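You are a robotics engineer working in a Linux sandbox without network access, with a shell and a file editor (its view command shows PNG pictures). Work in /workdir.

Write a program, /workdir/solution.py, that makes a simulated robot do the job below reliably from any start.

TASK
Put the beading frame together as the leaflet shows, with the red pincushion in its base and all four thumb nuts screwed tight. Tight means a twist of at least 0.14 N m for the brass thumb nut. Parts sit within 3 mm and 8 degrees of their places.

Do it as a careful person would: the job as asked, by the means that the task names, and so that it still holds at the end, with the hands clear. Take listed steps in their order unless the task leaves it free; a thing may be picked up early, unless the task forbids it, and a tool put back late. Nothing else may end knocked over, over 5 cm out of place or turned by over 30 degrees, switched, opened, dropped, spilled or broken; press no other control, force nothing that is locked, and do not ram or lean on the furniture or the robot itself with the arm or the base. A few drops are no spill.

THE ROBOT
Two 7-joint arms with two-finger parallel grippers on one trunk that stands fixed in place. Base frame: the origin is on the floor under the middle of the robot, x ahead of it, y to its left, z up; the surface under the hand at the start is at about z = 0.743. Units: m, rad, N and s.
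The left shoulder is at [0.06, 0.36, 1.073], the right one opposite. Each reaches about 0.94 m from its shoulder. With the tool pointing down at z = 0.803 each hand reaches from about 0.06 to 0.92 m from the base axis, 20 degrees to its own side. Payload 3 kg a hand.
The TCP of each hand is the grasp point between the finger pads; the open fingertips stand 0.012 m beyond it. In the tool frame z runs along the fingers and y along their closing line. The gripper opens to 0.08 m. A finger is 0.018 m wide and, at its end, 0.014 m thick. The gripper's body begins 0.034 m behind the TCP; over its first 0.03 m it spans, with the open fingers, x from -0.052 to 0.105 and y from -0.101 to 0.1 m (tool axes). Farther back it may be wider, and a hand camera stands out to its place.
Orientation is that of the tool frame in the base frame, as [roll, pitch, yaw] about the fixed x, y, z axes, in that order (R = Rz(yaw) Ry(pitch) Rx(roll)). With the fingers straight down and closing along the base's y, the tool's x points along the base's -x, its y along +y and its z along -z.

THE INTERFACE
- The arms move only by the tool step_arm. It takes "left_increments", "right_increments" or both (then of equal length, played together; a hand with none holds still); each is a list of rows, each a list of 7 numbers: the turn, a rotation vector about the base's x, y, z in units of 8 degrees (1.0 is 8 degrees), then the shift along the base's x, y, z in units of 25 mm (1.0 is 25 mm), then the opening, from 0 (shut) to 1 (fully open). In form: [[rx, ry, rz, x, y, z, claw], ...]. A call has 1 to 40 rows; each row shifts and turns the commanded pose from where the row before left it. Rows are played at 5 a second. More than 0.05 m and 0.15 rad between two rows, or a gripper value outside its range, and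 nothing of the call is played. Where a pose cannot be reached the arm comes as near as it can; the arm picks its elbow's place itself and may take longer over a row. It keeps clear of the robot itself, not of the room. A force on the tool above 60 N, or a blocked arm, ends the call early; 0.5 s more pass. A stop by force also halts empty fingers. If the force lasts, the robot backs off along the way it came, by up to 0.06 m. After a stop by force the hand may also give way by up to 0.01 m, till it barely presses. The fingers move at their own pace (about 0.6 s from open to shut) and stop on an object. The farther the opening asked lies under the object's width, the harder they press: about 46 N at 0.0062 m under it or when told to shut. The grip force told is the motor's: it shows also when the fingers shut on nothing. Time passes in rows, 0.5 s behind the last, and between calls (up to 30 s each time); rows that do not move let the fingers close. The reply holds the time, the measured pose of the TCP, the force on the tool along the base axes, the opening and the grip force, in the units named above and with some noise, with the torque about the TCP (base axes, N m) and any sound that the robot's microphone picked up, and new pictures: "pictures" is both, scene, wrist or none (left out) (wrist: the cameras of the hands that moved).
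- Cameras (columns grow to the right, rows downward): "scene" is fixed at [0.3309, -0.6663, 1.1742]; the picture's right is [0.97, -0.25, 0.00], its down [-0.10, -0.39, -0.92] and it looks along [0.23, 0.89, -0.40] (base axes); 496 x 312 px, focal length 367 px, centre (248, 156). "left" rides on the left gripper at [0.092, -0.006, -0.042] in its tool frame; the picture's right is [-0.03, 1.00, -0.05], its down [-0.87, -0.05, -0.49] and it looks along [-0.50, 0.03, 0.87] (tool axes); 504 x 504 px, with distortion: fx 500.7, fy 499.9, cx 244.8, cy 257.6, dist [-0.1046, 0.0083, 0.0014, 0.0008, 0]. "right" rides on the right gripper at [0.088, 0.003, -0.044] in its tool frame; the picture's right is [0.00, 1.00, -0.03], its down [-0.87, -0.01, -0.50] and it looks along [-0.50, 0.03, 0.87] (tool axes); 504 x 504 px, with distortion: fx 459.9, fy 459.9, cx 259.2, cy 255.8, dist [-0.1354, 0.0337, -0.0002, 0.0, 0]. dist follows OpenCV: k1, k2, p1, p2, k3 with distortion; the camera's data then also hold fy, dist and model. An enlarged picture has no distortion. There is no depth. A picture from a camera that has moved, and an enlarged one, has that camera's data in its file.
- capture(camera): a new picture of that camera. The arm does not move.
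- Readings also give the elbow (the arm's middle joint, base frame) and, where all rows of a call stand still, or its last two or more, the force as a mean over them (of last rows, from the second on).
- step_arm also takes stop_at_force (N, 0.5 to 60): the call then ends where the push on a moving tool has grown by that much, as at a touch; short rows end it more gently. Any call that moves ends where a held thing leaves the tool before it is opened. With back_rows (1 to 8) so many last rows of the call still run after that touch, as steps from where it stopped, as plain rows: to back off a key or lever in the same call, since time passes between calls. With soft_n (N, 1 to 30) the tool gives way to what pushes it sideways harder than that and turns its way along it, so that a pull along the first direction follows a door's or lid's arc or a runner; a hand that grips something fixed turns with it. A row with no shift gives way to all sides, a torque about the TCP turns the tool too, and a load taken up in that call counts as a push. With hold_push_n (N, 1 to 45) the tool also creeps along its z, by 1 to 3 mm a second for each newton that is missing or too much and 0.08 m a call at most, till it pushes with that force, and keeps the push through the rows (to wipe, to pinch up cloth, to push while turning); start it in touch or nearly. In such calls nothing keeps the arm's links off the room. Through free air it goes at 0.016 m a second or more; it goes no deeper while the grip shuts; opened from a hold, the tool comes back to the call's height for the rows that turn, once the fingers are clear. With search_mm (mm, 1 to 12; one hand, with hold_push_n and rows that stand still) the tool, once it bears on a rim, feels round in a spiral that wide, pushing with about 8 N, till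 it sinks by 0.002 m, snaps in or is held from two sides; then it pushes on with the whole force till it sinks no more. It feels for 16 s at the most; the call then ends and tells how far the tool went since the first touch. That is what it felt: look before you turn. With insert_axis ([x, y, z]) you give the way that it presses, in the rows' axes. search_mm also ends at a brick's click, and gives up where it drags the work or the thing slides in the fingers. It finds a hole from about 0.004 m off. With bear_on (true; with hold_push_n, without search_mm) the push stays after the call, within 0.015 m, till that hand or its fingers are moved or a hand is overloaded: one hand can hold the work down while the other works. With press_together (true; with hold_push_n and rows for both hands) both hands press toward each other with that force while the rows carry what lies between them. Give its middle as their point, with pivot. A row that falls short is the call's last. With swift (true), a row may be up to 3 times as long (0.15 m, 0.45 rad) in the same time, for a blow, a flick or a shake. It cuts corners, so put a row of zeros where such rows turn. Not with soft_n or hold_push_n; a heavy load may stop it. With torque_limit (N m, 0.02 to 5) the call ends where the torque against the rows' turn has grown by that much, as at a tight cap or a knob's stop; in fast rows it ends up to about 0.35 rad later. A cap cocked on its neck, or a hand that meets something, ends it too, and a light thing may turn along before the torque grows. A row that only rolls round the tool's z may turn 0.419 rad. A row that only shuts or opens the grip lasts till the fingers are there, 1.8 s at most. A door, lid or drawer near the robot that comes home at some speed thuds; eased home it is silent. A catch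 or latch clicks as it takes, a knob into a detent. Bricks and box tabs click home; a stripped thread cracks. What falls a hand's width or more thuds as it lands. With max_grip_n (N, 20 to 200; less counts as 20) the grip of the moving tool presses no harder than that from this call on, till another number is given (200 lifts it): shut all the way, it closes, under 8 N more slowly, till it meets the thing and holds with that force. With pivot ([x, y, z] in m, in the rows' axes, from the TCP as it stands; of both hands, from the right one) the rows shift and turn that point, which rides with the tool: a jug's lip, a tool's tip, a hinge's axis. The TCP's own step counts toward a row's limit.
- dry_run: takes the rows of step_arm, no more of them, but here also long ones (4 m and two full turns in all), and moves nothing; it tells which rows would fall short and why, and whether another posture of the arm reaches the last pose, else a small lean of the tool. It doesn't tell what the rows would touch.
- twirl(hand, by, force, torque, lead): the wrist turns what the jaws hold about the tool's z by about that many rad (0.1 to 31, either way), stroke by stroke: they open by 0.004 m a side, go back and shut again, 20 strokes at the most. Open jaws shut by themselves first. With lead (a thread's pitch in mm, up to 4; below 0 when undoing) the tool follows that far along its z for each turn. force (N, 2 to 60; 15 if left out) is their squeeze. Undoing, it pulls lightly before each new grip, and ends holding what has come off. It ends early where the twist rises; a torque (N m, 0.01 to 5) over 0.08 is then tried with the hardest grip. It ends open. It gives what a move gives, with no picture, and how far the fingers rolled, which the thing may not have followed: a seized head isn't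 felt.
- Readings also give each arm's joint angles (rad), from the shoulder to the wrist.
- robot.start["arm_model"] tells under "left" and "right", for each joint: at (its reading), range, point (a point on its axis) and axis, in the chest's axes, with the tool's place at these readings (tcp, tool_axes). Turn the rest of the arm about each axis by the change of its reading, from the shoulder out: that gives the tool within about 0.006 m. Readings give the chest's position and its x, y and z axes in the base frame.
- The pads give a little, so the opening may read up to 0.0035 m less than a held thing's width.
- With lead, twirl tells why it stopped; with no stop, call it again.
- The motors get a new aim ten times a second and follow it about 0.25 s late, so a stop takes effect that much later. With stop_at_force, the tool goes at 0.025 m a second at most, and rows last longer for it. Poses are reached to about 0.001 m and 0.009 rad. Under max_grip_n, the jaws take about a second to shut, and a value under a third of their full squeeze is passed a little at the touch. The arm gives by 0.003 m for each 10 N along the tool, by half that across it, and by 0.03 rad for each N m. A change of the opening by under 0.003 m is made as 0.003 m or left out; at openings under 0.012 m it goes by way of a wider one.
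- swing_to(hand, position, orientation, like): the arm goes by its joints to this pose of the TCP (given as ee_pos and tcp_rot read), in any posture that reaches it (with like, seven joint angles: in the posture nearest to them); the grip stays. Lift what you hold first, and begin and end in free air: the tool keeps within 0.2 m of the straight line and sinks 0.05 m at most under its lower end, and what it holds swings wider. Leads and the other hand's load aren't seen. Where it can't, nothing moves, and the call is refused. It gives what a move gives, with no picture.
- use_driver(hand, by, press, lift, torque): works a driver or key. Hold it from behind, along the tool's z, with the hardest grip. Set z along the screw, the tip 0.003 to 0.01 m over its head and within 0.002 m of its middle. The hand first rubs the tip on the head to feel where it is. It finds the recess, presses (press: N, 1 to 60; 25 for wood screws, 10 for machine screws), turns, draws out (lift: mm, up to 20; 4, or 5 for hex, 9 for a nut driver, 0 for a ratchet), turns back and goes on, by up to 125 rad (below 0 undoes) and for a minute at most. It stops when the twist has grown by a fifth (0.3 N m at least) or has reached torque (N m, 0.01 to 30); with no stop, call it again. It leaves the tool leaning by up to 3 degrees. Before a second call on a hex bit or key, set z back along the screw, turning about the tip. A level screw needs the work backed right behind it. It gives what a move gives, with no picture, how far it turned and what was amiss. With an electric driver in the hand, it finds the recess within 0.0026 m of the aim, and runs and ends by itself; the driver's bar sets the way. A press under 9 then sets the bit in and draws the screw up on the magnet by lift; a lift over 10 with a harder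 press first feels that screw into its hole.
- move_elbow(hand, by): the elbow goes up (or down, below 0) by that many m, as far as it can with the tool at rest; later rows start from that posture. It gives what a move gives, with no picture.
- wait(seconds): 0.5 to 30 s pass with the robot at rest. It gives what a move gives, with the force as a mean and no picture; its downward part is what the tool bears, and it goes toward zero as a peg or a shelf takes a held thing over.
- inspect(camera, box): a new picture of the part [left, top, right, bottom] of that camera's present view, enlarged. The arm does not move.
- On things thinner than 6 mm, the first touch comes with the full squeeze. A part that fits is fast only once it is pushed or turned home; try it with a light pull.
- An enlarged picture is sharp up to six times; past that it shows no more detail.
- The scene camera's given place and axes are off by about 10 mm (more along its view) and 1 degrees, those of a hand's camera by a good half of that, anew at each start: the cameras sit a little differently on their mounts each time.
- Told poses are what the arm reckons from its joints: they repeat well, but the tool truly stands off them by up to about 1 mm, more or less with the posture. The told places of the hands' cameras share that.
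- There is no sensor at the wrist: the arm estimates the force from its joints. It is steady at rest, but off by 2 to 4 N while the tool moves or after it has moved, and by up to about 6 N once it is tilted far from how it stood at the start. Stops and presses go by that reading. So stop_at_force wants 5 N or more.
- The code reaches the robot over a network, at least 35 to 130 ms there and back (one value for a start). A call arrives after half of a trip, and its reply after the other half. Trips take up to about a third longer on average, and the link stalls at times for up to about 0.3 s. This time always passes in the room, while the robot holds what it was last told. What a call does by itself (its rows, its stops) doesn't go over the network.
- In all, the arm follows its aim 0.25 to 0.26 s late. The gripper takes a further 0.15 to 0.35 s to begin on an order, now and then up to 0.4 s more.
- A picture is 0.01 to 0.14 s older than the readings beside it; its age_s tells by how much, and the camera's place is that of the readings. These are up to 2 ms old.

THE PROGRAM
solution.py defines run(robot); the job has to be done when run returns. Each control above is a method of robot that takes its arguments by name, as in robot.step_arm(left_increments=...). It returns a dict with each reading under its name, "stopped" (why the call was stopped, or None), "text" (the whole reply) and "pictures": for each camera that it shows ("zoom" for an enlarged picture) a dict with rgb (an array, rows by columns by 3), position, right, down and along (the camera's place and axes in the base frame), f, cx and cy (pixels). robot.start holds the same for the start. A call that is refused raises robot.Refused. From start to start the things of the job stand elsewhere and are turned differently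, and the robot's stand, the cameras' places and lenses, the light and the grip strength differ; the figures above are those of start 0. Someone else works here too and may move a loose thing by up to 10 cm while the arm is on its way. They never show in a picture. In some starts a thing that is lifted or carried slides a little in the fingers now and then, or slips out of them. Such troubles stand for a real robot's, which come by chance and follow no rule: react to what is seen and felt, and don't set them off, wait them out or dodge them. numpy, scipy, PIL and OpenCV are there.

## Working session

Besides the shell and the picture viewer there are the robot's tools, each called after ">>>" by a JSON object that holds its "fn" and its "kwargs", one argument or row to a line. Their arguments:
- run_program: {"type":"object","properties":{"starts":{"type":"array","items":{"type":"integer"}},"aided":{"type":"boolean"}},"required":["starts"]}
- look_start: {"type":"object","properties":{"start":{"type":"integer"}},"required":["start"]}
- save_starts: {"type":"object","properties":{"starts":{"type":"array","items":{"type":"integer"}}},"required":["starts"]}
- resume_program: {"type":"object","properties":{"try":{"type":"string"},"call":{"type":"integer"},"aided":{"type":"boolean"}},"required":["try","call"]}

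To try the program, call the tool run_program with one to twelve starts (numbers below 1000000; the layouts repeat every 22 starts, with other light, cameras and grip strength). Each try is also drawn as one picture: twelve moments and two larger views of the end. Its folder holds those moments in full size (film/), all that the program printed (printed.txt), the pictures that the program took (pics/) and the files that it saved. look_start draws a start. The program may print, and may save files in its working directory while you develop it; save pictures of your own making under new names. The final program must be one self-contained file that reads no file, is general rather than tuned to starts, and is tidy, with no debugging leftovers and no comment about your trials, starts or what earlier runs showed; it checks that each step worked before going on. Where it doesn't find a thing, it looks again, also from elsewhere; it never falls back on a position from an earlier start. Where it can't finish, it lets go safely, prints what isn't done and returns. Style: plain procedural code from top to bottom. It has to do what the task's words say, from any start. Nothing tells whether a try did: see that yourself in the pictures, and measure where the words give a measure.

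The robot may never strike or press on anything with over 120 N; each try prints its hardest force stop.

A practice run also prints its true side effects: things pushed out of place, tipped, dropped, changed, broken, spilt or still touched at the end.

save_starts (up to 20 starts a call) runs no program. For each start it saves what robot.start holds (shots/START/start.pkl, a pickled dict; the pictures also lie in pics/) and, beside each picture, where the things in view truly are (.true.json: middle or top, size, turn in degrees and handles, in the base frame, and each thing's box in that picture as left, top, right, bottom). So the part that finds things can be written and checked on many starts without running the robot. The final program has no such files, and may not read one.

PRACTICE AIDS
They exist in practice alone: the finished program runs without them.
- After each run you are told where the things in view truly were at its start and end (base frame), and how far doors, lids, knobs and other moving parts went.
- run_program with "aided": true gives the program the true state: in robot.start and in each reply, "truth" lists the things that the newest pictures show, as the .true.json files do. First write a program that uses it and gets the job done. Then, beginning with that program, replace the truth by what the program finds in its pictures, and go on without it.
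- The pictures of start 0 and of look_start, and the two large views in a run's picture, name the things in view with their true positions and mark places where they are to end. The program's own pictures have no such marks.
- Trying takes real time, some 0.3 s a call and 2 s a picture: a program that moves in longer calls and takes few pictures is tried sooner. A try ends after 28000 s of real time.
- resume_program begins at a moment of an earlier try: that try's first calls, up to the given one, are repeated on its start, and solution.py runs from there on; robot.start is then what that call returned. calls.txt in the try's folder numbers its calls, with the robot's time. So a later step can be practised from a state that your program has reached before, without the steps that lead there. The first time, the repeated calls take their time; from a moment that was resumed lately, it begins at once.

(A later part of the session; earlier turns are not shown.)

```bash
cd /workdir && cat src/65_plan.py
```

```text
# ---------------------------------------------------------------- choosing hand, grasp and stopovers

# Per kind, in millimetres and degrees: the width between the pads, the points to hold, how far the TCP may
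# stay short of them, the greatest lean about the closing line, and the turns about the part's length.
HOLDS = {
    "cushion": (43, [(0, 0, 19)], [2], 180, [0]),
    "leg": (20, [(0, 0, 48)], [3, 7, 10], 120, [0]),
    "slat": (24, [(x, 0, 0) for x in (-36, -18, 0, 18, 36)], [3, 8.5], 45, [0, -90, 90]),
    "roller": (22, [(x, 0, 0) for x in (-52, -30, 0, 30, 52)], [3], 45, np.arange(-90, 91, 7.5)),
    "nut": (26, [(0, 0, 5.5), (0, 0, -5.5)], [2, 4.5], 180, [0]),
}
# The turns from upright in which a part may be set down on the way, and in which it then comes to rest.
STOPOVERS = {"cushion": [(67, 67), (88, 88), (110, 88), (180, 180)], "leg": [(0, 0), (90, 90)], "slat": [(0, 0), (63, 0)],
             "roller": [(0, 0), (40, 40)], "nut": [(0, 0), (22.5, 0), (90, 90), (105, 90), (180, 180)]}
HOPELESS = 50.0
THREAD_LENGTH = 0.006


def symmetries(kind):
    spins = turn(np.arange(FOLDS[kind])[:, None] * -2 * np.pi / FOLDS[kind] * Z)
    return pose(rot=np.concatenate([spins, spins @ turn(np.pi * X)]) if kind in ("slat", "roller") else spins)


def blinded(job, kind, grasp):
    """The share of the hand camera's view that a part covers when it is held so."""
    camera, solids = grasp @ camera_in_tool(job, "left"), job["shapes"][kind]["solids"]
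    rays = np.multiply.outer(np.arange(0.02, 0.12, 0.005), unit(grid(np.linspace(-0.45, 0.45, 13), np.linspace(-0.4, 0.3, 5), [1])))
    return 1.0 if distance_to(solids, place_of(camera)) < 0.025 else (distance_to(solids, apply(camera, rays)) < 0.002).any(0).mean()


def list_grasps(job, kind):
    """The tool's poses in the part's frame, the widths that the fingers meet there, and what speaks against each."""
    width, points, shorts, lean, rolls = HOLDS[kind]
    grasps = []
    for point, short, pitch, roll in itertools.product(points, shorts, np.arange(-lean, lean + 1, 7.5), rolls):
        rot = turn(roll * DEG * X) @ turn(pitch * DEG * Y) @ DOWN
        tool = pose((np.multiply(point, job["scale"]) - short * rot[:, 2]) * MM, rot)
        room = distance_to(job["shapes"][kind]["solids"], apply(tool, PALM)).min()
        if room > (0.012 if kind in ("slat", "roller") else 0.002) and (blind := blinded(job, kind, tool)) < 0.75:
            grasps.append((tool, (10 if kind == "slat" and roll else width) * MM * job["scale"],
                           0.04 * short + 0.02 * abs(point[0]) + 5 * max(blind - 0.55, 0)))
    return [np.array(column) for column in zip(*grasps)]


def finger_costs(tools, widths, maps, floor):
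    """What speaks against lowering the open fingers at each tool pose, and the opening that suits it best."""
    costs, spares = [], np.array([0.014, 0.009, 0.005])
    shut = finger_points(0.0)
    sides = np.sign(finger_points(1.0)) * Y
    for spare in spares:
        fingers = apply(tools, shut + sides * (widths + spare)[:, None, None] / 2)
        cost = 30 * (0.014 - spare) + HOPELESS * (fingers[..., 2].min(-1) < floor)
        cost += 20 * (room_under(fingers, maps["parts"]) < 0).mean(-1) + 3 * (room_under(fingers, maps["near parts"]) < 0).mean(-1)
        if "close" in maps:
            depth = -room_under(fingers[:, shut[:, 2] > 0], maps["close"]["heights"], maps["close"])
            cost += 7 * np.minimum((np.clip(depth / 0.016, 0, 1) ** 1.5).mean(-1), 0.6)
        costs.append(cost)
    return np.min(costs, axis=0), widths + spares[np.argmin(costs, axis=0)]


def tool_costs(hand, tools, widths, maps, floor):
    """What speaks against each tool pose, and the opening to go with it."""
    costs, openings = np.full((2, *tools.shape[:-2]), HOPELESS)
    able = (tools[..., 2, 2] < -0.17) & (abs(tools[..., 2, 1]) < 0.72)
    able[able] = strain(hand, tools[able]) < 1
    tools = tools[able]
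    palm = apply(tools, PALM)
    widths, floor = (np.broadcast_to(values, able.shape)[able] for values in (widths, floor))
    cost, openings[able] = finger_costs(tools, widths, maps, floor)
    cost += 1.5 * (1 + tools[:, 2, 2]) + 0.3 * length(tools[:, :2, 2]) + 1.5 * abs(tools[:, 2, 1]) + 0.8 * strain(hand, tools) ** 2
    cost += 9 * np.maximum(0.77 + tools[:, 2, 2], 0)
    for room, wanted, steep in ((room_under(palm, maps["near parts"]), 0.003, 0.002), (room_under(palm, maps["things"]), 0.015, 0.02),
                                (room_under(arm_points(hand, tools), maps["arm"]), 0.025, 0.02)):
        cost += (np.maximum(wanted - room.min(-1), 0) / steep) ** 2
    costs[able] = np.where(cost < 6, cost, HOPELESS)
    return costs, openings


def grasp_table(job, kind, frame, maps):
    """Tool poses (copy, grasp) on a part at that pose, with their costs and openings (hand, copy, grasp)."""
    grasps, widths, dislike = job["grasps"][kind]
    tools = frame @ symmetries(kind)[:, None] @ grasps
    floor = apply(frame, job["shapes"][kind]["points"])[:, 2].min()
    if kind in ("slat", "roller"):
        # There is room under these on the legs, and between the rails of their tray.
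        floor = floor - (0.03 if floor > job["table"] + 0.07 else 0.008 * (abs(grasps[:, 0, 3]) < 0.024))
    floor = np.maximum(floor, job["table"]) + 0.5 * MM
    costs, openings = np.swapaxes([tool_costs(hand, tools, widths, maps, floor) for hand in HANDS], 0, 1)
    return tools, costs + dislike, openings


def free_spots(job, kind, maps):
    """A few bare places in front of the work where a part can be set down for a new grasp."""
    bare = np.maximum(maps["parts"], job["things"])[::5, ::5] < job["table"] + 0.008
    room, places = ndimage.distance_transform_edt(bare) * 5 * MAP["cell"], cell_places(MAP)[::5, ::5]
    ahead = max(0.46, job["base"][0, 3] - 0.24)
    unfit = (room < length(job["shapes"][kind]["points"][:, :2]).max() + 0.025) | (places[..., 0] < ahead - 0.07)
    misfits = [length(places - (ahead, aside)) + 1.5 * np.maximum(0.13 - room, 0) + 10 * unfit for aside in (0, -0.22, 0.22)]
    return [at_height(places.reshape(-1, 2)[misfit.argmin()], job["table"]) for misfit in misfits if misfit.min() < 10]


def list_stopovers(job, kind, maps):
    """Poses for setting a part down, the poses it then rests in, and the costs (hand, grasp) at both."""
    stopovers = []
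    for spot, (set_down, rest) in itertools.product(free_spots(job, kind, maps), STOPOVERS[kind]):
        for heading in np.arange(0, 360 / (FOLDS[kind] if set_down % 180 == 0 else 1), 45):
            frames = [resting(job["shapes"][kind], turn(heading * DEG * Z) @ turn(tilt * DEG * X), spot) for tilt in (set_down, rest)]
            costs = [grasp_table(job, kind, frame, maps)[1].min(1) for frame in frames[:1 + (set_down != rest)]]
            stopovers.append((*frames, costs[0] + 2.5 + 0.5 * (set_down != rest), costs[-1]))
    return stopovers


def stroke_lengths(costs):
    """For how many further steps of clockwise turn each grasp of a nut (hand, copy, grasp) stays possible."""
    return np.cumprod([np.roll(costs < 4, -step, axis=1) for step in range(17)], axis=0).sum(0) - 1


def entry_frame(job, seat):
    """Where a part is let go: in its seat or, for a nut, at the start of the thread."""
    return shifted(seat_frame(job, seat), THREAD_LENGTH * Z * (seat["kind"] == "nut"))


def seat_costs(job, seat):
    costs = grasp_table(job, seat["kind"], entry_frame(job, seat), job["maps"])[1]
    return (costs + 3 / np.maximum(stroke_lengths(costs), 0.5) if seat["kind"] == "nut" else costs).min(1)


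def best_move(job, part, seat, maps, onward):
    """The cheapest way to take the part to one of the onward places (costs, pose to set down in, pose at rest)."""
    tools, costs, openings = grasp_table(job, part["kind"], part["frame"], maps)
    for failed in part.get("failed", ()):
        costs += 4 * np.exp(-(length(np.cross(tools[..., :3, 1], failed[:3, 1])) / 0.55) ** 2 - length(place_of(tools - failed)) / 0.03)
    totals = costs.min(1) + np.array([option[0] for option in onward])
    option, hand, grasp = np.unravel_index(totals.argmin(), totals.shape)
    copy = costs[hand, :, grasp].argmin()
    return {"cost": totals.min(), "part": part, "seat": seat, "hand": HANDS[hand], "tool": tools[copy, grasp],
            "opening": openings[hand, copy, grasp], "width": job["grasps"][part["kind"]][1][grasp],
            "stopover": onward[option][1:], "onward": onward}


def loss_by_waiting(job, part, stage):
    """How much harder the part will be to grasp once the first kinds of parts, that many, are in their seats."""
    kinds = list(COUNTS)[:stage]
    then = [other for other in job["loose"] + assembled(job) if other["kind"] not in kinds]
    then += [{"kind": seat["kind"], "frame": seat_frame(job, seat)} for seat in job["seats"] if seat["kind"] in kinds]
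    now, later = (grasp_table(job, part["kind"], part["frame"], obstacles(job, part, parts))[1].min() for parts in (None, then))
    return np.clip(later - now, 0, 4)


def plan_clearing(job):
    """A move that sets aside a part which the growing frame would shut in, or None."""
    for part in job["loose"]:
        if part["kind"] in ("slat", "roller", "nut") and loss_by_waiting(job, part, list(COUNTS).index(part["kind"])) > 1.8:
            stopovers = [(putting, down, rest) for down, rest, putting, _ in list_stopovers(job, part["kind"], job["maps"])]
            if stopovers and (plan := best_move(job, part, None, obstacles(job, part), stopovers))["cost"] < HOPELESS:
                return plan
    return None


def plan_move(job, parts, seats):
    """Which of the parts to take next, toward which of the seats, and how. Far seats come first."""
    kind = seats[0]["kind"]
    around = [obstacles(job, part) for part in parts]
    goals = [[(seat_costs(job, seat),)] for seat in seats]
    urgency = [loss_by_waiting(job, part, list(COUNTS).index(kind) + 1) for part in parts]
    for with_stopovers in (False, True):
        stopovers, plans = list_stopovers(job, kind, job["maps"]) if with_stopovers else [], []
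        for seat, goal in zip(seats, goals):
            onward = goal
            for _ in range(3):
                later = np.min([option[0] for option in onward], axis=0)
                onward = goal + [(putting + (taking + later).min(), down, rest) for down, rest, putting, taking in stopovers]
            plans.append([best_move(job, part, seat, maps, onward) for part, maps in zip(parts, around)])
        costs = np.array([[plan["cost"] for plan in row] for row in plans])
        order = costs + 1 - urgency - 40 * np.array([seat_frame(job, seat)[:1, 3] for seat in seats]) * (kind in ("leg", "roller"))
        order[linear_sum_assignment(np.minimum(costs, 6))] -= 1
        row, column = np.unravel_index(order.argmin(), order.shape)
        if costs[row, column] < 3.5 and costs.min(1).max() < HOPELESS:
            break
    return plans[row][column]




def plan_next(job, parts, seats):
    """The next move. A roller seat that is too far is reached by taking a seated roller anew, with a slanted hand."""
    plan = plan_move(job, parts, seats)
    seated = [part for part in assembled(job) if part["kind"] == seats[0]["kind"] == "roller"]
    if plan["cost"] >= HOPELESS and seated:
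        return min(plan, plan_move(job, seated, seats), key=lambda option: min(option["cost"], HOPELESS))
    return plan
```

```bash
cd /workdir && cat src/70_act.py
```

```text
# ---------------------------------------------------------------- keeping track of the parts

SEEN = 0.3


def part_points(job, part, margin=0.008):
    """The corners of a box round the part."""
    points = job["shapes"][part["kind"]]["points"]
    return apply(part["frame"], grid(*zip(points.min(0) - margin, points.max(0) + margin)))


def covers_near(job, place, but=None):
    """The other parts that may hide something at the place."""
    return [(job["shapes"][part["kind"]]["solids"], part["frame"]) for part in assembled(job)[1:]
            if part["kind"] != but and distance_to(job["shapes"][part["kind"]]["solids"], apply(inverse(part["frame"]), place)) < 0.05]


def wanted(job, kind):
    """How many parts of that kind should be lying about."""
    return sum(seat["kind"] == kind and not seat["filled"] for seat in job["seats"]) - bool(job["held"] and job["held"]["kind"] == kind)


def locate_base(job, views, guesses):
    """Takes the base to be at that one of the guesses where the pictures show it best, with what is on it."""
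    shape = built_shape(job)
    frame, score = max((fit(views_of(views, place_of(guess)), shape, guess, (8, 6, 4, 3, 2, 2), SLACK["base"])
                        for guess in [job["base"]] + guesses if length(place_of(guess - job["base"])) < 0.2), key=lambda found: found[1])
    if score > 1.2 * SEEN:
        spin = wrap(turn_vector(rot_of(frame) @ rot_of(job["base"]).T)[2], np.pi)
        job["base"] = pose(at_height(place_of(frame), job["base"][2, 3]), turn(spin * Z) @ rot_of(job["base"]))


def take_stock(job, views, corner, size):
    """Replaces what was known about the base and the loose parts in that region by what the pictures show."""
    def covered(part):
        place = middle_of(job, part)
        return np.all(abs(place[:2] - corner - np.divide(size, 2)) < np.divide(size, 2) - 0.03) and len(views_of(views, place)) > 1

    sightings = search(job, views, ["base"] + [kind for kind in COUNTS if wanted(job, kind)], corner, size)
    if covered(assembled(job)[0]):
        locate_base(job, views, [found["frame"] for found in sightings if found["kind"] == "base" and covered(found)][:3])
    known = [part for part in job["loose"] if not covered(part)]
    fresh = distinct(job, [found for found in sightings if found["kind"] != "base" and found["score"] > SEEN], assembled(job) + known)
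    fresh = [{**found, "frame": levelled(job, found["kind"], found["frame"])} for found in fresh
             if sum(kind == found["kind"] and length(middle_of(job, found) - place) < 0.015 for kind, place in job["mistaken"]) < 2]
    ranked = sorted(known + fresh, key=lambda part: -part["score"])
    job["loose"] = [part for kind in COUNTS for part in [part for part in ranked if part["kind"] == kind][:wanted(job, kind)]]
    for part in job["loose"]:
        unmap(job, part)
    job["maps"] = obstacles(job)


def look_over_table(job, views):
    map_things(job, views)
    take_stock(job, views, (0.22, -0.7), (0.8, 1.6))


def look_over(job, hand, place, remap=False):
    """Looks again at everything round the place and, if asked, at where the table is bare there."""
    park(job, OTHER[hand])
    region = at_height(place, job["table"] + 0.02) + grid((-0.15, 0, 0.15), (-0.15, 0, 0.15), [0])
    views = look_at(job, hand, [region], rot_of(job["aim"][hand]), 7 if remap else 4, nearest=0.4)
    if remap:
        near = length(cell_places(MAP) - place[:2]) < 0.15
        job["things"][near] = np.minimum(job["things"], heights_in(job, views))[near]
    take_stock(job, views, place[:2] - 0.256, (0.512, 0.512))


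def doubt(job, part):
    """Notes a sighting that has misled. If it does so twice, it is ignored from then on."""
    job["mistaken"].append((part["kind"], middle_of(job, part)))


# ---------------------------------------------------------------- taking a part

def way_out(tool):
    """The steepest direction in which the open fingers slide off a part."""
    return unit(Z - tool[2, 1] * tool[:3, 1])


def raised(hand, tool, by):
    return within_reach(hand, shifted(tool, way_out(tool) * by))


def study(job, hand, part, rot):
    """Finds a part's exact pose in close pictures. Gives the height maps for grasping it."""
    kind = part["kind"]
    views = look_at(job, hand, [part_points(job, part, 0.03 if kind == "nut" else 0.012)], rot, 3,
                    nearest=0.26 if kind in ("slat", "roller") else 0.18)
    frame, score = examine(job, views, kind, part["frame"])
    if score < SEEN + 0.1 * (kind in ("slat", "roller")):
        doubt(job, part)
        look_over(job, hand, middle_of(job, part))
        raise RuntimeError(f"the {kind} is not where it was seen")
    part.update(frame=frame, studied=True)
    job["maps"], maps = obstacles(job), obstacles(job, part)
    if kind == "nut" or kind in ("leg", "cushion") and frame[2, 2] < 0.9:
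        maps["close"] = measure_relief(views, new_area(middle_of(job, part)[:2] - 0.06, (0.12, 0.12), 1.5 * MM), job["table"], 0.045)
    return maps


def reconsider(job, part):
    """Looks closely at a part for which no grasp was found or, if that did not help, at what stands round it."""
    hand = HANDS[int(part["frame"][1, 3] < 0)]
    park(job, OTHER[hand])
    if not part.get("studied"):
        study(job, hand, part, DOWN)
        return
    if part["score"] < 1.5 * SEEN:
        doubt(job, part)
    look_over(job, hand, middle_of(job, part), remap=True)
    raise RuntimeError(f"the {part['kind']} cannot be brought to its place")


def take(job, plan):
    hand, part, kind = plan["hand"], plan["part"], plan["part"]["kind"]
    park(job, OTHER[hand])
    set_opening(job, hand, FULL_OPENING)
    onward = [(costs + HOPELESS * (np.array(HANDS) != hand)[:, None], *poses) for costs, *poses in plan["onward"]]
    plan = best_move(job, part, plan["seat"], study(job, hand, part, rot_of(plan["tool"])), onward)
    if plan["cost"] >= HOPELESS:
        raise RuntimeError(f"the {kind} lies otherwise than it seemed")
    tool = plan["tool"]
    job["opening"][hand] = plan["opening"]
    travel(job, hand, raised(hand, tool, 0.06))
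    frame, score = fit([picture(job, hand, part_points(job, part))], job["shapes"][kind], part["frame"], (3, 2, 1, 1), [0.01] * 3 + [0.002] * 3)
    if score < 0.6 * SEEN or length(place_of(frame) - place_of(part["frame"])) > 0.004:
        look_over(job, hand, place_of(tool))
        raise RuntimeError(f"the {kind} has moved")
    part.setdefault("failed", []).append(tool)
    if settle(job, hand, raised(hand, tool, 0.024), 0.6 * MM, stop_at_force=10) or move(job, hand, tool, stop_at_force=10):
        if job["aim"][hand][2, 3] - tool[2, 3] > 0.003:
            move(job, hand, raised(hand, tool, 0.06))
            raise RuntimeError(f"something kept the fingers from the {kind}")
        move(job, hand, shifted(job["aim"][hand], 0.5 * MM * Z))
    set_opening(job, hand, 0.0, max_grip_n=20 if kind == "cushion" else 200)
    width = job["now"][hand + "_grip_width"]
    if not -(0.02 if kind == "cushion" else 0.0045) < width - plan["width"] < 0.002:
        set_opening(job, hand, plan["opening"])
        move(job, hand, raised(hand, tool, 0.06))
        raise RuntimeError(f"the fingers did not close on the {kind} as they should")
    job["loose"] = [other for other in job["loose"] if other is not part]
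    part.get("seat", {}).update(filled=False, done=False)
    job["held"] = {"hand": hand, "kind": kind, "width": width, "frame": squared(job, kind, inverse(tool_pose(job, hand)) @ part["frame"]),
                   "seat": plan["seat"], "stopover": plan["stopover"], "tries": 0}
    job["maps"] = obstacles(job)
    follow(job, hand, within_reach(hand, shifted(tool, np.outer((0.004, 0.01, 0.018, 0.03, 0.045, 0.06), Z))))
    check_hold(job)


def squared(job, kind, frame):
    """A part's pose in the tool after the closing fingers have centred it and turned it to lie against them."""
    rot, middle = rot_of(frame), job["shapes"][kind]["solids"][0][1]
    if kind in ("leg", "slat"):
        side = rot[:, abs(rot[1]).argmax()]
        rot = turn(turn_between(side, np.sign(side[1]) * Y)) @ rot
    elif kind != "cushion":
        axis = rot[:, 0 if kind == "roller" else 2]
        rot = turn(turn_between(axis, unit(axis * [1, 0, 1]))) @ rot
    return pose(apply(frame, middle) * [1, 0, 1] - rot @ middle, rot)


def fit_hold(job, view, tool, kind, frame):
    """A held part's pose in a picture. It has most likely sunk between the pads, but may also have turned."""
    shape, up = job["shapes"][kind], way_out(tool)
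    pivot = inverse(frame) @ pose(place_of(tool), np.c_[np.cross(tool[:3, 1], up), tool[:3, 1], up])
    if kind == "roller":
        pivot[1:3, 3] = 0
    if kind == "cushion":
        across, squeeze = pivot[:3, 1], 0.9 - job["held"]["width"] / (HOLDS[kind][0] * MM * job["scale"])
        shape = {**shape, "points": shape["points"] - squeeze * np.outer(shape["points"] @ across, across),
                 "solids": [(form, middle, half * [1 - squeeze, 1 - squeeze, 1]) for form, middle, half in shape["solids"]]}
    roll = 0.05 if kind == "roller" else 0.003
    trials = [(change, (2, 2, 1.5, 1.3), (roll, 0.002, 0.005, 0.0001, 0.0006, 0.002), 5 * abs(change[5]))
              for change in grid([0], [0], [0], [0], [0], np.arange(2.5, -11, -2.5) * MM)]
    rolls, sideways = ((-0.25, 0, 0.25), [0]) if kind == "roller" else ([0], (-0.006, 0, 0.006))
    trials += [(change, (5, 4, 3, 2, 1.5, 1.3), (4 * roll, 0.1, 0.005, 0.0015, 0.0006, 0.003), 0.13 + 4 * abs(change[3]))
               for change in grid(rolls, (-0.15, 0, 0.15), [0], sideways, [0], (0, -0.004))]
    found = [(*fit([view], shape, nudged(frame @ pivot, change) @ inverse(pivot), reaches, slack, pivot=pivot), doubt)
             for change, reaches, slack, doubt in trials]
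    return max(found, key=lambda result: result[1] - result[2])[:2]


def check_hold(job):
    """Measures how the part sits in the fingers, since it may have slid."""
    held, hand = job["held"], job["held"]["hand"]
    view = picture(job, hand, part_points(job, {**held, "frame": tool_pose(job, hand) @ held["frame"]}, 0.005), of_load=True)
    tool = tool_pose(job, hand)
    held["frame"] = inverse(tool) @ fit_hold(job, view, tool, held["kind"], tool @ held["frame"])[0]


# ---------------------------------------------------------------- setting a part down

# How far above its seat a part first meets its socket or stud, in millimetres.
ENTRY = {"cushion": 15, "leg": 16, "slat": 28, "roller": 18, "nut": 0}


def carrying_poses(job, target):
    """The tool poses that would bring the held part to the target or a pose like it, and their costs."""
    held = job["held"]
    tools = target @ symmetries(held["kind"]) @ inverse(held["frame"])
    costs = tool_costs(held["hand"], tools, held["width"], job["maps"], job["table"] - 2 * MM)[0]
    if held["kind"] == "nut" and not held["stopover"]:
        costs = costs + 3 / np.maximum(stroke_lengths(costs[None])[0], 0.5)
    return tools, costs + 0.05 * length(turn_vector(rot_of(tools) @ rot_of(job["aim"][held["hand"]]).T))


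def carrying_pose(job, target):
    tools, costs = carrying_poses(job, target)
    if costs.min() >= HOPELESS:
        raise RuntimeError(f"the {job['held']['kind']} cannot be brought there as it is held")
    return tools[costs.argmin()]


def back_off(job, hand, path):
    """Leaves a contact, in which the arm's aim may have come to differ from its pose."""
    follow(job, hand, path, exact=False)
    job["aim"][hand] = tool_pose(job, hand)


def let_go(job, hand, kind):
    job.update(held=None, maps=obstacles(job))
    set_opening(job, hand, HOLDS[kind][0] * MM * job["scale"] + 0.009, exact=False)
    back_off(job, hand, [raised(hand, job["aim"][hand], by) for by in (0, 0.008, 0.02, 0.04, 0.06)])


def legs_under(job, seat):
    """The seats of the legs whose studs go through the part in that seat."""
    return [other for other in job["seats"] if other["kind"] == "leg" and distance_to(
        job["shapes"][seat["kind"]]["solids"], apply(inverse(seat["local"]), at_height(place_of(other["local"]), seat["local"][2, 3]))) < 0]


def measure_seat(job, hand, seat, rot):
    """The exact pose for the part in that seat, from close pictures of its socket or its studs."""
    frame, scale = seat_frame(job, seat), job["scale"]
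    box = grid(*[(-0.02, 0.02)] * 3)
    if seat["kind"] in ("cushion", "leg"):
        views = look_at(job, hand, [place_of(frame) + box * [1, 1, 0.2]], rot, 2)
        base, score = fit(views, rims_only(job["shapes"]["base"]), job["base"], (5, 3, 2, 1, 0.7, 0.5),
                          (1e-6, 1e-6, 0.003, 0.004, 0.004, 0.002), pivot=seat["local"])
        found = base @ seat["local"]
    else:
        legs = [seat_frame(job, leg) for leg in legs_under(job, seat)]
        views = look_at(job, hand, [apply(leg, 0.075 * scale * Z) + box for leg in legs], rot, 2, nearest=0.08 + 0.07 * len(legs))
        tips, scores = zip(*(measure_stud(job, views[index::len(legs)], leg) for index, leg in enumerate(legs)))
        spin = wrap(turn_between(frame[:3, 0], (tips[-1] - tips[0]) * [1, 1, 0])[2], np.pi)
        found, score = pose(np.mean(tips, axis=0) + (seat["local"][2, 3] - STUD_TIP * scale) * Z, turn(spin * Z) @ rot_of(frame)), min(scores)
    if score < 0.8 * SEEN:
        look_over(job, hand, place_of(job["base"]))
        raise RuntimeError(f"the place for the {seat['kind']} is not where it was")
    return found


def measure_stud(job, views, leg):
    """The tip of a leg's stud, and how plainly the pictures show it with what is round it."""
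    tip = pose(STUD_TIP * job["scale"] * Z)
    covers = covers_near(job, place_of(leg @ tip), but="leg")
    rollers = [part["frame"] for part in assembled(job) if part["kind"] == "roller" and length(place_of(part["frame"] - leg)[:2]) < 0.11]
    shape, guess = (job["shapes"]["roller"], rollers[0]) if rollers else (job["shapes"]["leg"], leg)
    found, score = fit(views, shape, guess, (5, 4, 3, 2, 1, 0.7), [0.02] * 3 + [0.004, 0.004, 0.002], () if rollers else covers, inverse(guess) @ leg @ tip)
    leg = shifted(leg, apply(found @ inverse(guess), place_of(leg @ tip)) - place_of(leg @ tip))
    stud = only(job["shapes"]["leg"], job["shapes"]["leg"]["points"][:, 2] > 0.062 * job["scale"])
    return place_of(fit(views, stud, leg, (1.5, 1, 0.7, 0.5), [0.01] * 3 + [0.001] * 3, covers, tip)[0] @ tip), score


def lower(job, tool, target, entry):
    """Lowers the held part till it bears. If it stops at its way in, tries it turned a little, then feels for the way."""
    hand = job["held"]["hand"]
    for aim in spun(tool, place_of(target), (0, 0.014, -0.014, 0)):
        if not settle(job, hand, shifted(aim, (entry + 0.004) * Z), stop_at_force=8):
            move(job, hand, shifted(aim, -0.01 * Z), stop_at_force=8)
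        if not entry or not entry - 0.005 < job["aim"][hand][2, 3] - tool[2, 3] < entry + 0.008:
            break
        move(job, hand, shifted(job["aim"][hand], 0.007 * Z))
    if entry and 0.005 < job["aim"][hand][2, 3] - tool[2, 3] < entry + 0.015:
        follow(job, hand, [job["aim"][hand]] * 4, hold_push_n=8, search_mm=4 + job["held"]["tries"], insert_axis=[0, 0, -1])
    return tool_pose(job, hand)[2, 3] - tool[2, 3] < 0.006


def mount(job):
    """Puts the held part into its seat and makes sure that it sits there."""
    held = job["held"]
    hand, kind, seat = held["hand"], held["kind"], held["seat"]
    lift, entry = THREAD_LENGTH * Z * (kind == "nut"), ENTRY[kind] * MM * job["scale"]
    target = shifted(measure_seat(job, hand, seat, rot_of(carrying_pose(job, entry_frame(job, seat)))), lift)
    travel(job, hand, within_reach(hand, shifted(carrying_pose(job, target), (entry + 0.025) * Z)))
    check_hold(job)
    tool = carrying_pose(job, target)
    if not lower(job, tool, target, entry):
        back_off(job, hand, tool_path(hand, job["aim"][hand], within_reach(hand, shifted(tool, (entry + 0.03) * Z))))
        raise RuntimeError(f"the {kind} did not go home")
    seat.update(filled=True, done=kind != "nut", turned=0.0, tight=False, doubts=0)
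    try:
        if kind == "nut":
            seat["turned"] = start_thread(job, target)
    finally:
        let_go(job, hand, kind)
    if kind != "nut":
        check_seat(job, hand, seat)


def check_seat(job, hand, seat):
    part = seated_part(job, seat)
    views = look_at(job, hand, [part_points(job, part)], rot_of(job["aim"][hand]), 2, nearest=0.26 if part["kind"] in ("slat", "roller") else 0.17)
    frame, score = fit(views, job["shapes"][part["kind"]], part["frame"], (5, 4, 3, 2, 1, 0.7), SLACK[part["kind"]])
    if length(place_of(frame - part["frame"])[:2]) > 0.0035:
        look_over(job, hand, place_of(job["base"]))
        frame, score = fit(views, job["shapes"][part["kind"]], seat_frame(job, seat), (5, 4, 3, 2, 1, 0.7), SLACK[part["kind"]])
    off = inverse(seat_frame(job, seat)) @ frame
    if score < 0.8 * SEEN or length(place_of(off)) > 0.005 or off[2, 2] < np.cos(10 * DEG):
        job["loose"].append({"kind": part["kind"], "frame": frame, "score": SEEN})
        give_up_seat(job, seat)


def give_up_seat(job, seat):
    seat.update(filled=False, done=False)
    job.update(last_seen=place_of(seat_frame(job, seat)), searches=0)
    raise RuntimeError(f"the {seat['kind']} does not sit in its place")


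def spare_stopover(job):
    """A pose in which the held part can be set down however it sits in the fingers, and the pose it may rest in."""
    held, shape = job["held"], job["shapes"][job["held"]["kind"]]
    options = [(down, rest, -rest[2, 2]) for down, rest, *_ in list_stopovers(job, held["kind"], job["maps"])]
    for spot, heading, lean in itertools.product(free_spots(job, held["kind"], job["maps"]), range(0, 360, 45), range(-30, 31, 10)):
        down = resting(shape, turn(heading * DEG * Z) @ turn(lean * DEG * Y) @ DOWN @ rot_of(held["frame"]), spot)
        options.append((down, down, 6 + 200 * (down[2, 3] - job["table"])))
    if not options:
        raise RuntimeError(f"there is no bare place for the {held['kind']}")
    return min(options, key=lambda option: carrying_poses(job, option[0])[1].min() + option[2])[:2]


def set_aside(job):
    """Sets the held part down on a bare place of the table, from where it can be taken anew."""
    held = job["held"]
    hand, kind = held["hand"], held["kind"]
    if not held["stopover"] or carrying_poses(job, held["stopover"][0])[1].min() >= HOPELESS:
        held["stopover"] = spare_stopover(job)
    down, rest = held["stopover"]
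    travel(job, hand, shifted(carrying_pose(job, down), 0.035 * Z))
    check_hold(job)
    move(job, hand, shifted(carrying_pose(job, down), 0.02 * Z))
    move(job, hand, shifted(job["aim"][hand], -0.026 * Z), stop_at_force=7)
    job["loose"].append({"kind": kind, "frame": rest, "score": 0.6})
    let_go(job, hand, kind)
```

```bash
cd /workdir && cat src/80_nuts.py src/90_main.py dev/log.py dev/run1.py
```

```text
# ---------------------------------------------------------------- screwing the nuts down

PITCH = 1 * MM
# A nut runs freely for more than this many radians before it meets the roller.
FREE_RUN = 29.0
TIGHT = 0.14
STROKE_STEP = 2 * np.pi / FOLDS["nut"]


def in_steps(start, end, step):
    return np.linspace(start, end, int(abs(end - start) / step) + 2)[1:]


def start_thread(job, target):
    """Turns the held nut onto the stud that it touches, with a light push. Gives the angle."""
    hand = job["held"]["hand"]
    tools, costs = carrying_poses(job, target)
    able = np.roll(costs < HOPELESS, -costs.argmin())
    angles = in_steps(0, min(np.cumprod(able).sum() - 1, 14) * STROKE_STEP, 0.08)
    tool = shifted(tools[costs.argmin()], (job["aim"][hand][2, 3] - tools[costs.argmin(), 2, 3] - 1.2 * MM) * Z)
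    follow(job, hand, shifted(spun(tool, place_of(target), angles), -np.outer(angles / (2 * np.pi) * PITCH, Z)), exact=False, max_grip_n=20)
    return angles[-1]


def plan_stroke(job, hand, seated):
    """The cost, the first tool pose and the angle of the best stroke, with the fingertips just above the roller."""
    rots = turn(np.arange(-60, 61, 7.5)[:, None] * DEG * Y) @ DOWN
    grasps = pose(-0.003 * rots[:, :, 2], rots)
    grasps = shifted(grasps, -apply(grasps, finger_points(0.0))[..., 2:].min(1) * Z)
    tools = seated @ symmetries("nut")[:, None] @ grasps
    costs = tool_costs(hand, tools, HOLDS["nut"][0] * MM, obstacles(job, {"kind": "nut", "frame": seated}), job["table"])[0]
    steps = stroke_lengths(costs[None])[0]
    totals = costs + np.take_along_axis(costs, (np.arange(len(costs))[:, None] + steps) % len(costs), 0) + 30 / np.maximum(steps, 0.5)
    best = np.unravel_index(totals.argmin(), totals.shape)
    return totals[best], tools[best], steps[best] * STROKE_STEP


def measure_nut(job, hand, seat, rot):
    """The pose that the nut on that stud has once it is down, and how far above that it is now."""
    views = look_at(job, hand, [part_points(job, seated_part(job, seat), 0.02)], rot, 2, nearest=0.15)
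    tip, score = measure_stud(job, views, seat_frame(job, legs_under(job, seat)[0]))
    if score < 0.8 * SEEN:
        look_over(job, hand, place_of(job["base"]))
        raise RuntimeError("the frame is not where it was")
    seated = tip + (seat["local"][2, 3] - STUD_TIP * job["scale"]) * Z
    frame, score = max((fit(views, job["shapes"]["nut"], pose(seated + gap * Z), (3, 2, 1.5, 1, 1), SLACK["nut"])
                        for gap in (0, THREAD_LENGTH / 2, THREAD_LENGTH)), key=lambda found: found[1])
    if score < SEEN or length(place_of(frame)[:2] - seated[:2]) > 0.004:
        seat["doubts"] += 1
        if seat["doubts"] > 1:
            give_up_seat(job, seat)
        look_over(job, hand, place_of(job["base"]))
        raise RuntimeError("the nut is not to be seen on its stud")
    return pose(at_height(place_of(frame), seated[2])), frame[2, 3] - seated[2]


def make_stroke(job, hand, tool, path, grip, torque_limit):
    """Grips the nut, turns it and lets go. Gives the angle, and the twist that the fingers were relieved of."""
    opening, width = job["opening"][hand], HOLDS["nut"][0] * MM * job["scale"]
    settle(job, hand, tool, 0.7 * MM)
    try:
        set_opening(job, hand, 0.0, max_grip_n=grip)
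        if abs(job["now"][hand + "_grip_width"] - width) > 0.005:
            raise RuntimeError("the fingers did not close on the nut as they should")
        follow(job, hand, path, torque_limit=torque_limit)
        twist = job["now"][hand + "_torque"][2]
    finally:
        set_opening(job, hand, opening, exact=False)
    angle = wrap(-turn_vector(rot_of(job["aim"][hand]) @ rot_of(tool).T)[2] - 2.5) + 2.5
    return angle, twist - job["now"][hand + "_torque"][2]


def is_tight(twists):
    """Whether the nut has stood well over the twist asked for three times, or that twist many times."""
    return sum(twist > 1.5 * TIGHT for twist in twists[-9:]) >= 3 or len(twists) >= 18 and sorted(twists)[-6] > TIGHT


def screw_down(job, hand, seat, tool, centre, stroke):
    """Long strokes with a light grip, and short firm ones that try the twist and press the loose base down meanwhile."""
    quick, limit = 0.38 if tool[2, 2] < -0.9999 else 0.135, max(seat["turned"], FREE_RUN) + 40
    twists, angle, firm = [], 0.0, seat["turned"] > FREE_RUN
    # The pads hold best on the flats of the knurl, so the firm strokes begin at several angles.
    starts = itertools.cycle(spun(shifted(tool, 0.0015 * Z), centre, (0, 0.115, 0.23)))
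    while not is_tight(twists) and seat["turned"] < limit:
        if angle > 0.3:
            follow(job, hand, spun(job["aim"][hand], centre, -in_steps(0, angle, quick)), exact=False)
            lift_elbow(job, hand)
        if firm:
            start = next(starts)
            angle, twist = make_stroke(job, hand, start, spun(shifted(start, -0.003 * Z), centre, in_steps(0, 0.14, 0.013)), 200, 0.3)
            twists = twists + [twist] if max(twists[-2:] + [twist]) > 0.55 * TIGHT else []
        else:
            free = seat["turned"] + stroke < FREE_RUN
            angle, _ = make_stroke(job, hand, shifted(tool, 0.8 * PITCH * Z * free),
                                   spun(tool, centre, in_steps(0, stroke, quick if free else 0.135)), 20, 0.45 if free else 0.27)
        seat["turned"] += max(angle, 0.5)
        firm = bool(twists) or not firm and seat["turned"] > FREE_RUN
    return is_tight(twists)


def tighten(job, seat):
    """Screws a started nut down. It is done once it has stood the twist and is then seen to be down."""
    plans = {hand: plan_stroke(job, hand, seat_frame(job, seat)) for hand in HANDS}
    hand = min(HANDS, key=lambda hand: plans[hand][0] + 0.8 * parked(job, hand))
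    park(job, OTHER[hand])
    seated, gap = measure_nut(job, hand, seat, rot_of(plans[hand][1]))
    if seat["tight"]:
        seat.update(done=gap < 0.0027, tight=False)
        if not seat["done"]:
            raise RuntimeError("the nut binds before it is down")
        return
    if seat["turned"] > FREE_RUN and gap > 0.7 * THREAD_LENGTH:
        seat["turned"] = 0.0
    cost, tool, stroke = plan_stroke(job, hand, seated)
    if cost >= HOPELESS:
        raise RuntimeError("there is no room to turn the nut")
    job["opening"][hand] = HOLDS["nut"][0] * MM * job["scale"] + 0.01
    travel(job, hand, raised(hand, tool, 0.03))
    try:
        if move(job, hand, tool, stop_at_force=10):
            raise RuntimeError("something kept the fingers from the nut")
        seat["tight"] = screw_down(job, hand, seat, tool, place_of(seated), stroke)
    finally:
        move(job, hand, raised(hand, job["aim"][hand], 0.05), exact=False)
    if not seat["tight"]:
        raise RuntimeError("the nut has not become tight")




# ---------------------------------------------------------------- the job

SEARCH_PLACES = np.array([(0, 0, 0), (-0.22, 0, 0), (-0.2, -0.3, 0), (0.08, -0.3, 0), (-0.2, 0.3, 0), (0.08, 0.3, 0)])


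def list_seats(scale):
    """The places of the parts on the base, in the order of the leaflet."""
    corners = list(itertools.product((-95, 95), (-65, 65)))
    places = ([("cushion", 0, 0, 0, 0)] + [("leg", x, y, 0, 0) for x, y in corners] + [("slat", x, 0, 65, 90) for x in (-95, 95)]
              + [("roller", 0, y, 76, 0) for y in (-65, 65)] + [("nut", x, y, 89, 0) for x, y in corners])
    return [{"kind": kind, "local": pose(np.multiply(place, scale * MM), turn(heading * DEG * Z)), "filled": False, "done": False}
            for kind, *place, heading in places]


def get_to_know(job):
    """Finds the base, calibrates the cameras on it, and finds the parts and what stands round them."""
    for hand in HANDS:
        move(job, hand, within_reach(hand, shifted(job["aim"][hand], Z * (1.16 - job["aim"][hand][2, 3]))))
    views, base = survey(job)
    if base is None:
        raise RuntimeError("the base is not to be seen")
    closer = []
    for hand in ("right", "left"):
        park(job, OTHER[hand])
        closer += views_round_base(job, hand, base)
    if not calibrate(job, views + closer, base):
        raise RuntimeError("the cameras could not be calibrated on the base")
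    job.update(seats=list_seats(job["scale"]), loose=[], mistaken=[], searches=0, last_seen=place_of(job["base"]),
               grasps={kind: list_grasps(job, kind) for kind in COUNTS})
    look_over_table(job, views)


def seek(job):
    """Looks for missing parts: where one was last seen, then over the whole table, then closely round the base."""
    count = job["searches"]
    job["searches"] += 1
    if count == 1:
        return look_over_table(job, survey(job)[0])
    place = job["last_seen"] if count in (0, 2) else place_of(job["base"]) + SEARCH_PLACES[(count - 3) % len(SEARCH_PLACES)]
    return look_over(job, "left" if place[1] > (0.25 if count == 2 else 0) else "right", place)


def next_step(job):
    if "maps" not in job:
        return get_to_know(job)
    if held := job["held"]:
        held["tries"] += 1
        fits = not held["stopover"] and carrying_poses(job, entry_frame(job, held["seat"]))[1].min() < HOPELESS
        return mount(job) if fits and held["tries"] <= 3 else set_aside(job)
    undone = [seat for seat in job["seats"] if not seat["done"]]
    if started := [seat for seat in undone if seat["filled"]]:
        return tighten(job, started[0])
    seats = [seat for seat in undone if seat["kind"] == undone[0]["kind"]]
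    parts = [part for part in job["loose"] if part["kind"] == undone[0]["kind"]]
    if len(parts) < len(seats) and job["searches"] < (3 if parts else 3 + len(SEARCH_PLACES)):
        return seek(job)
    if not parts:
        raise RuntimeError(f"a {undone[0]['kind']} is nowhere to be seen")
    plan = len(undone) == len(job["seats"]) - 1 and plan_clearing(job) or plan_next(job, parts, seats)
    return take(job, plan) if plan["cost"] < HOPELESS else reconsider(job, plan["part"])


def left_to_do(job):
    return [seat["kind"] for seat in job.get("seats") or list_seats(1.0) if not seat["done"]]


def run(robot):
    job, troubles = new_job(robot), 0
    for _ in range(150):
        if not left_to_do(job) or troubles >= 25:
            break
        try:
            next_step(job)
        except (RuntimeError, robot.Refused) as trouble:
            print(f"Trouble: {trouble}.")
            troubles += 1
    for step, *arguments in [(set_aside,)] * bool(job["held"]) + [(park, hand) for hand in HANDS]:
        try:
            step(job, *arguments)
        except (RuntimeError, robot.Refused) as trouble:
            print(f"Trouble: {trouble}.")
    print(f"Not done: {', '.join(left_to_do(job))}." if left_to_do(job) else "The frame is together and its four nuts are tight.")




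import pickle,time as _t,os as _os
np.set_printoptions(precision=1,suppress=True,linewidth=250)
_LOG=open('log.txt','w');_DET=open('detail.txt','w');_N=[0];_V=open('views.seq','wb');_T0=_t.time();_TR={}
_NM={'cushion':'red pincushion','leg':'frame leg','slat':'side slat','roller':'taped roller','nut':'brass thumb nut'}
def log(*a):
    print(_N[0],*a,file=_LOG,flush=True);print('##',*a,file=_DET,flush=True)
def _d(a,b):
    return '%s %s'%((place_of(b)-place_of(a))*1e3,turn_vector(rot_of(b)@rot_of(a).T)/DEG)
_call=call
def call(job,control,**k):
    r=_call(job,control,**k);_N[0]+=1
    h=k.get('hand') or k.get('camera') or ('left' if 'left_increments' in k else 'right' if 'right_increments' in k else job.get('_h','left'));job['_h']=h
    ex=[l for l in r['text'].split('\n') if not l.startswith(('left_','right_','chest','left joints','right joints','clock','stops so far'))]
    if control!='inspect' and (control!='wait' or ex): print(_N[0],job['now'].get('clock'),control[:5],h[0],{a:(len(b) if 'incr' in a else b) for a,b in k.items()},np.array(job['now'][h+'_ee_pos'])*1e3,'F',job['now'][h+'_wrist_force'],'T',job['now'][h+'_torque'],'w',job['now'][h+'_grip_width'],ex,file=_DET,flush=True)
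    for l in ex:
        if control!='inspect' and not any(s in l for s in('as much as was asked','so far','arm can: row 1','torque grew')): log('   !',l[:150])
    return r
_picture=picture
def picture(job,hand,*a,**k):
    v=_picture(job,hand,*a,**k);v['n']=_N[0];v['tool']=tool_pose(job,hand);v['truth']=job['now'].get('truth');v['held']=job['held'] and dict(job['held'])
    pickle.dump({k:(cv2.imencode('.png',x)[1] if k=='rgb' else np.packbits(x>0) if k=='open' else x) for k,x in v.items()},_V);_V.flush()
    return v
def _wrap(name,after):
    f=globals()[name]
    def g(*a,**k):
        pre=a[0]['held']['frame'] if name=='check_hold' else None
        r=f(*a,**k);after(r if pre is None else pre,*a,**k);return r
    globals()[name]=g
_F=[None]
def _fit(r,*a,**k): _F.append(r);del _F[:-30]
_wrap('fit',_fit)
_wrap('examine',lambda r,job,v,kind,g:log('  examine',kind,(place_of(r[0])-place_of(g))*1e3,'tilt %.0f'%(np.arccos(np.clip(r[0][2,2],-1,1))/DEG),'%.2f'%r[1]))
_wrap('study',lambda *a:_TR.update(st=1))
_wrap('plan_move',lambda *a:0)
_wrap('reconsider',lambda *a:(_TR.pop('st',0),log('reconsidered')))
_wrap('best_move',lambda p,*a:_TR.pop('st',0) and log('TAKE',p['part']['kind'],p['hand'],place_of(p['tool'])*1e3,'cost %.1f tilt %.0f open %.0f'%(p['cost'],np.arccos(min(1,-p['tool'][2,2]))/DEG,p['opening']*1e3),'stopover' if p['stopover'] else ''))
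_wrap('check_hold',lambda pre,job:log('  hold',_d(pre,job['held']['frame']),'%.2f'%_TR['h'],'w',job['now'][job['held']['hand']+'_grip_width']))
_wrap('measure_seat',lambda r,job,h,seat,rot:log('  seat',place_of(r)*1e3,_d(seat_frame(job,seat),r),'%.2f %.2f'%(_F[-2][1],_F[-1][1]),'tilt %.0f'%(np.arccos(min(1,-rot[2,2]))/DEG)))
_wrap('settle',lambda r,job,h,tool,*a,**k:print('   settled',r,_d(tool,tool_pose(job,h)),file=_DET))
_wrap('lower',lambda r,job,tool,t,e:log('  lower',_d(tool,tool_pose(job,job['held']['hand']))))
_wrap('check_seat',lambda r,job,h,seat:log('  sits',_d(seat_frame(job,seat),_F[-1][0]),'%.2f'%_F[-1][1],'t',job['now']['clock'],'real %.0f'%(_t.time()-_T0)))
_wrap('take_stock',lambda r,job,*a:log('stock',place_of(job['base'])*1e3,'%.4f'%job['scale'],[(p['kind'][0],round(p['score']*100)) for p in job['loose']]))
_wrap('fit_hold',lambda r,*a:_TR.update(h=r[1]))
_wrap('start_thread',lambda r,*a:log('  started %.1f'%r))
_wrap('measure_nut',lambda r,job,h,seat,rot:log('  nut',h,(place_of(r[0])-place_of(seat_frame(job,seat)))*1e3,'gap %.1f turned %.1f tilt %.0f'%(r[1]*1e3,seat['turned'],np.arccos(min(1,-rot[2,2]))/DEG),_TR.pop('r',''),'t',job['now']['clock'],'real %.0f'%(_t.time()-_T0)))
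_wrap('make_stroke',lambda r,*a:_TR.update(r=_TR.get('r','')+(' L%.1f:%.0f'%(r[0],r[1]*100) if a[4]==20 else ' %.0f'%(r[1]*100))))
def _save(job,name):
    pickle.dump({k:v for k,v in job.items() if k not in('robot','maps','shapes')}|{'things':np.float16(job.get('things',0))},open(name,'wb'))
def _restore(robot,path):
    job=pickle.load(open(path,'rb'));job['robot']=robot;job['now'].update(robot.start);job['things']=np.float32(job['things'])
    job['shapes']={k:make_shape(d,job['scale'],True) for k,d in DRAWINGS.items()};job['grasps']={k:list_grasps(job,k) for k in COUNTS};job['maps']=obstacles(job);_N[0]=int(path.split('ck')[-1][:-4]);return job

_next=next_step;_run=run
def next_step(job):
    try: _next(job)
    except Exception as e:
        log('TROUBLE',repr(e));_TR['bad']=_TR.get('bad',0)+1
        if _TR['bad']>=9: raise KeyError('too many')
        raise
    finally: _save(job,f'ck{_N[0]}.pkl')
def print(*a,**k):
    import builtins
    builtins.print(*a,**k) if k else None if a[0].startswith('Trouble') else (log(*a),builtins.print(*a))
def run(robot):
    try: _run(robot)
    except Exception:
        import traceback;log(traceback.format_exc()[-500:])
    import resource;log('peak MB',resource.getrusage(resource.RUSAGE_SELF).ru_maxrss//1024,'cpu %.0f'%_t.process_time())
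```

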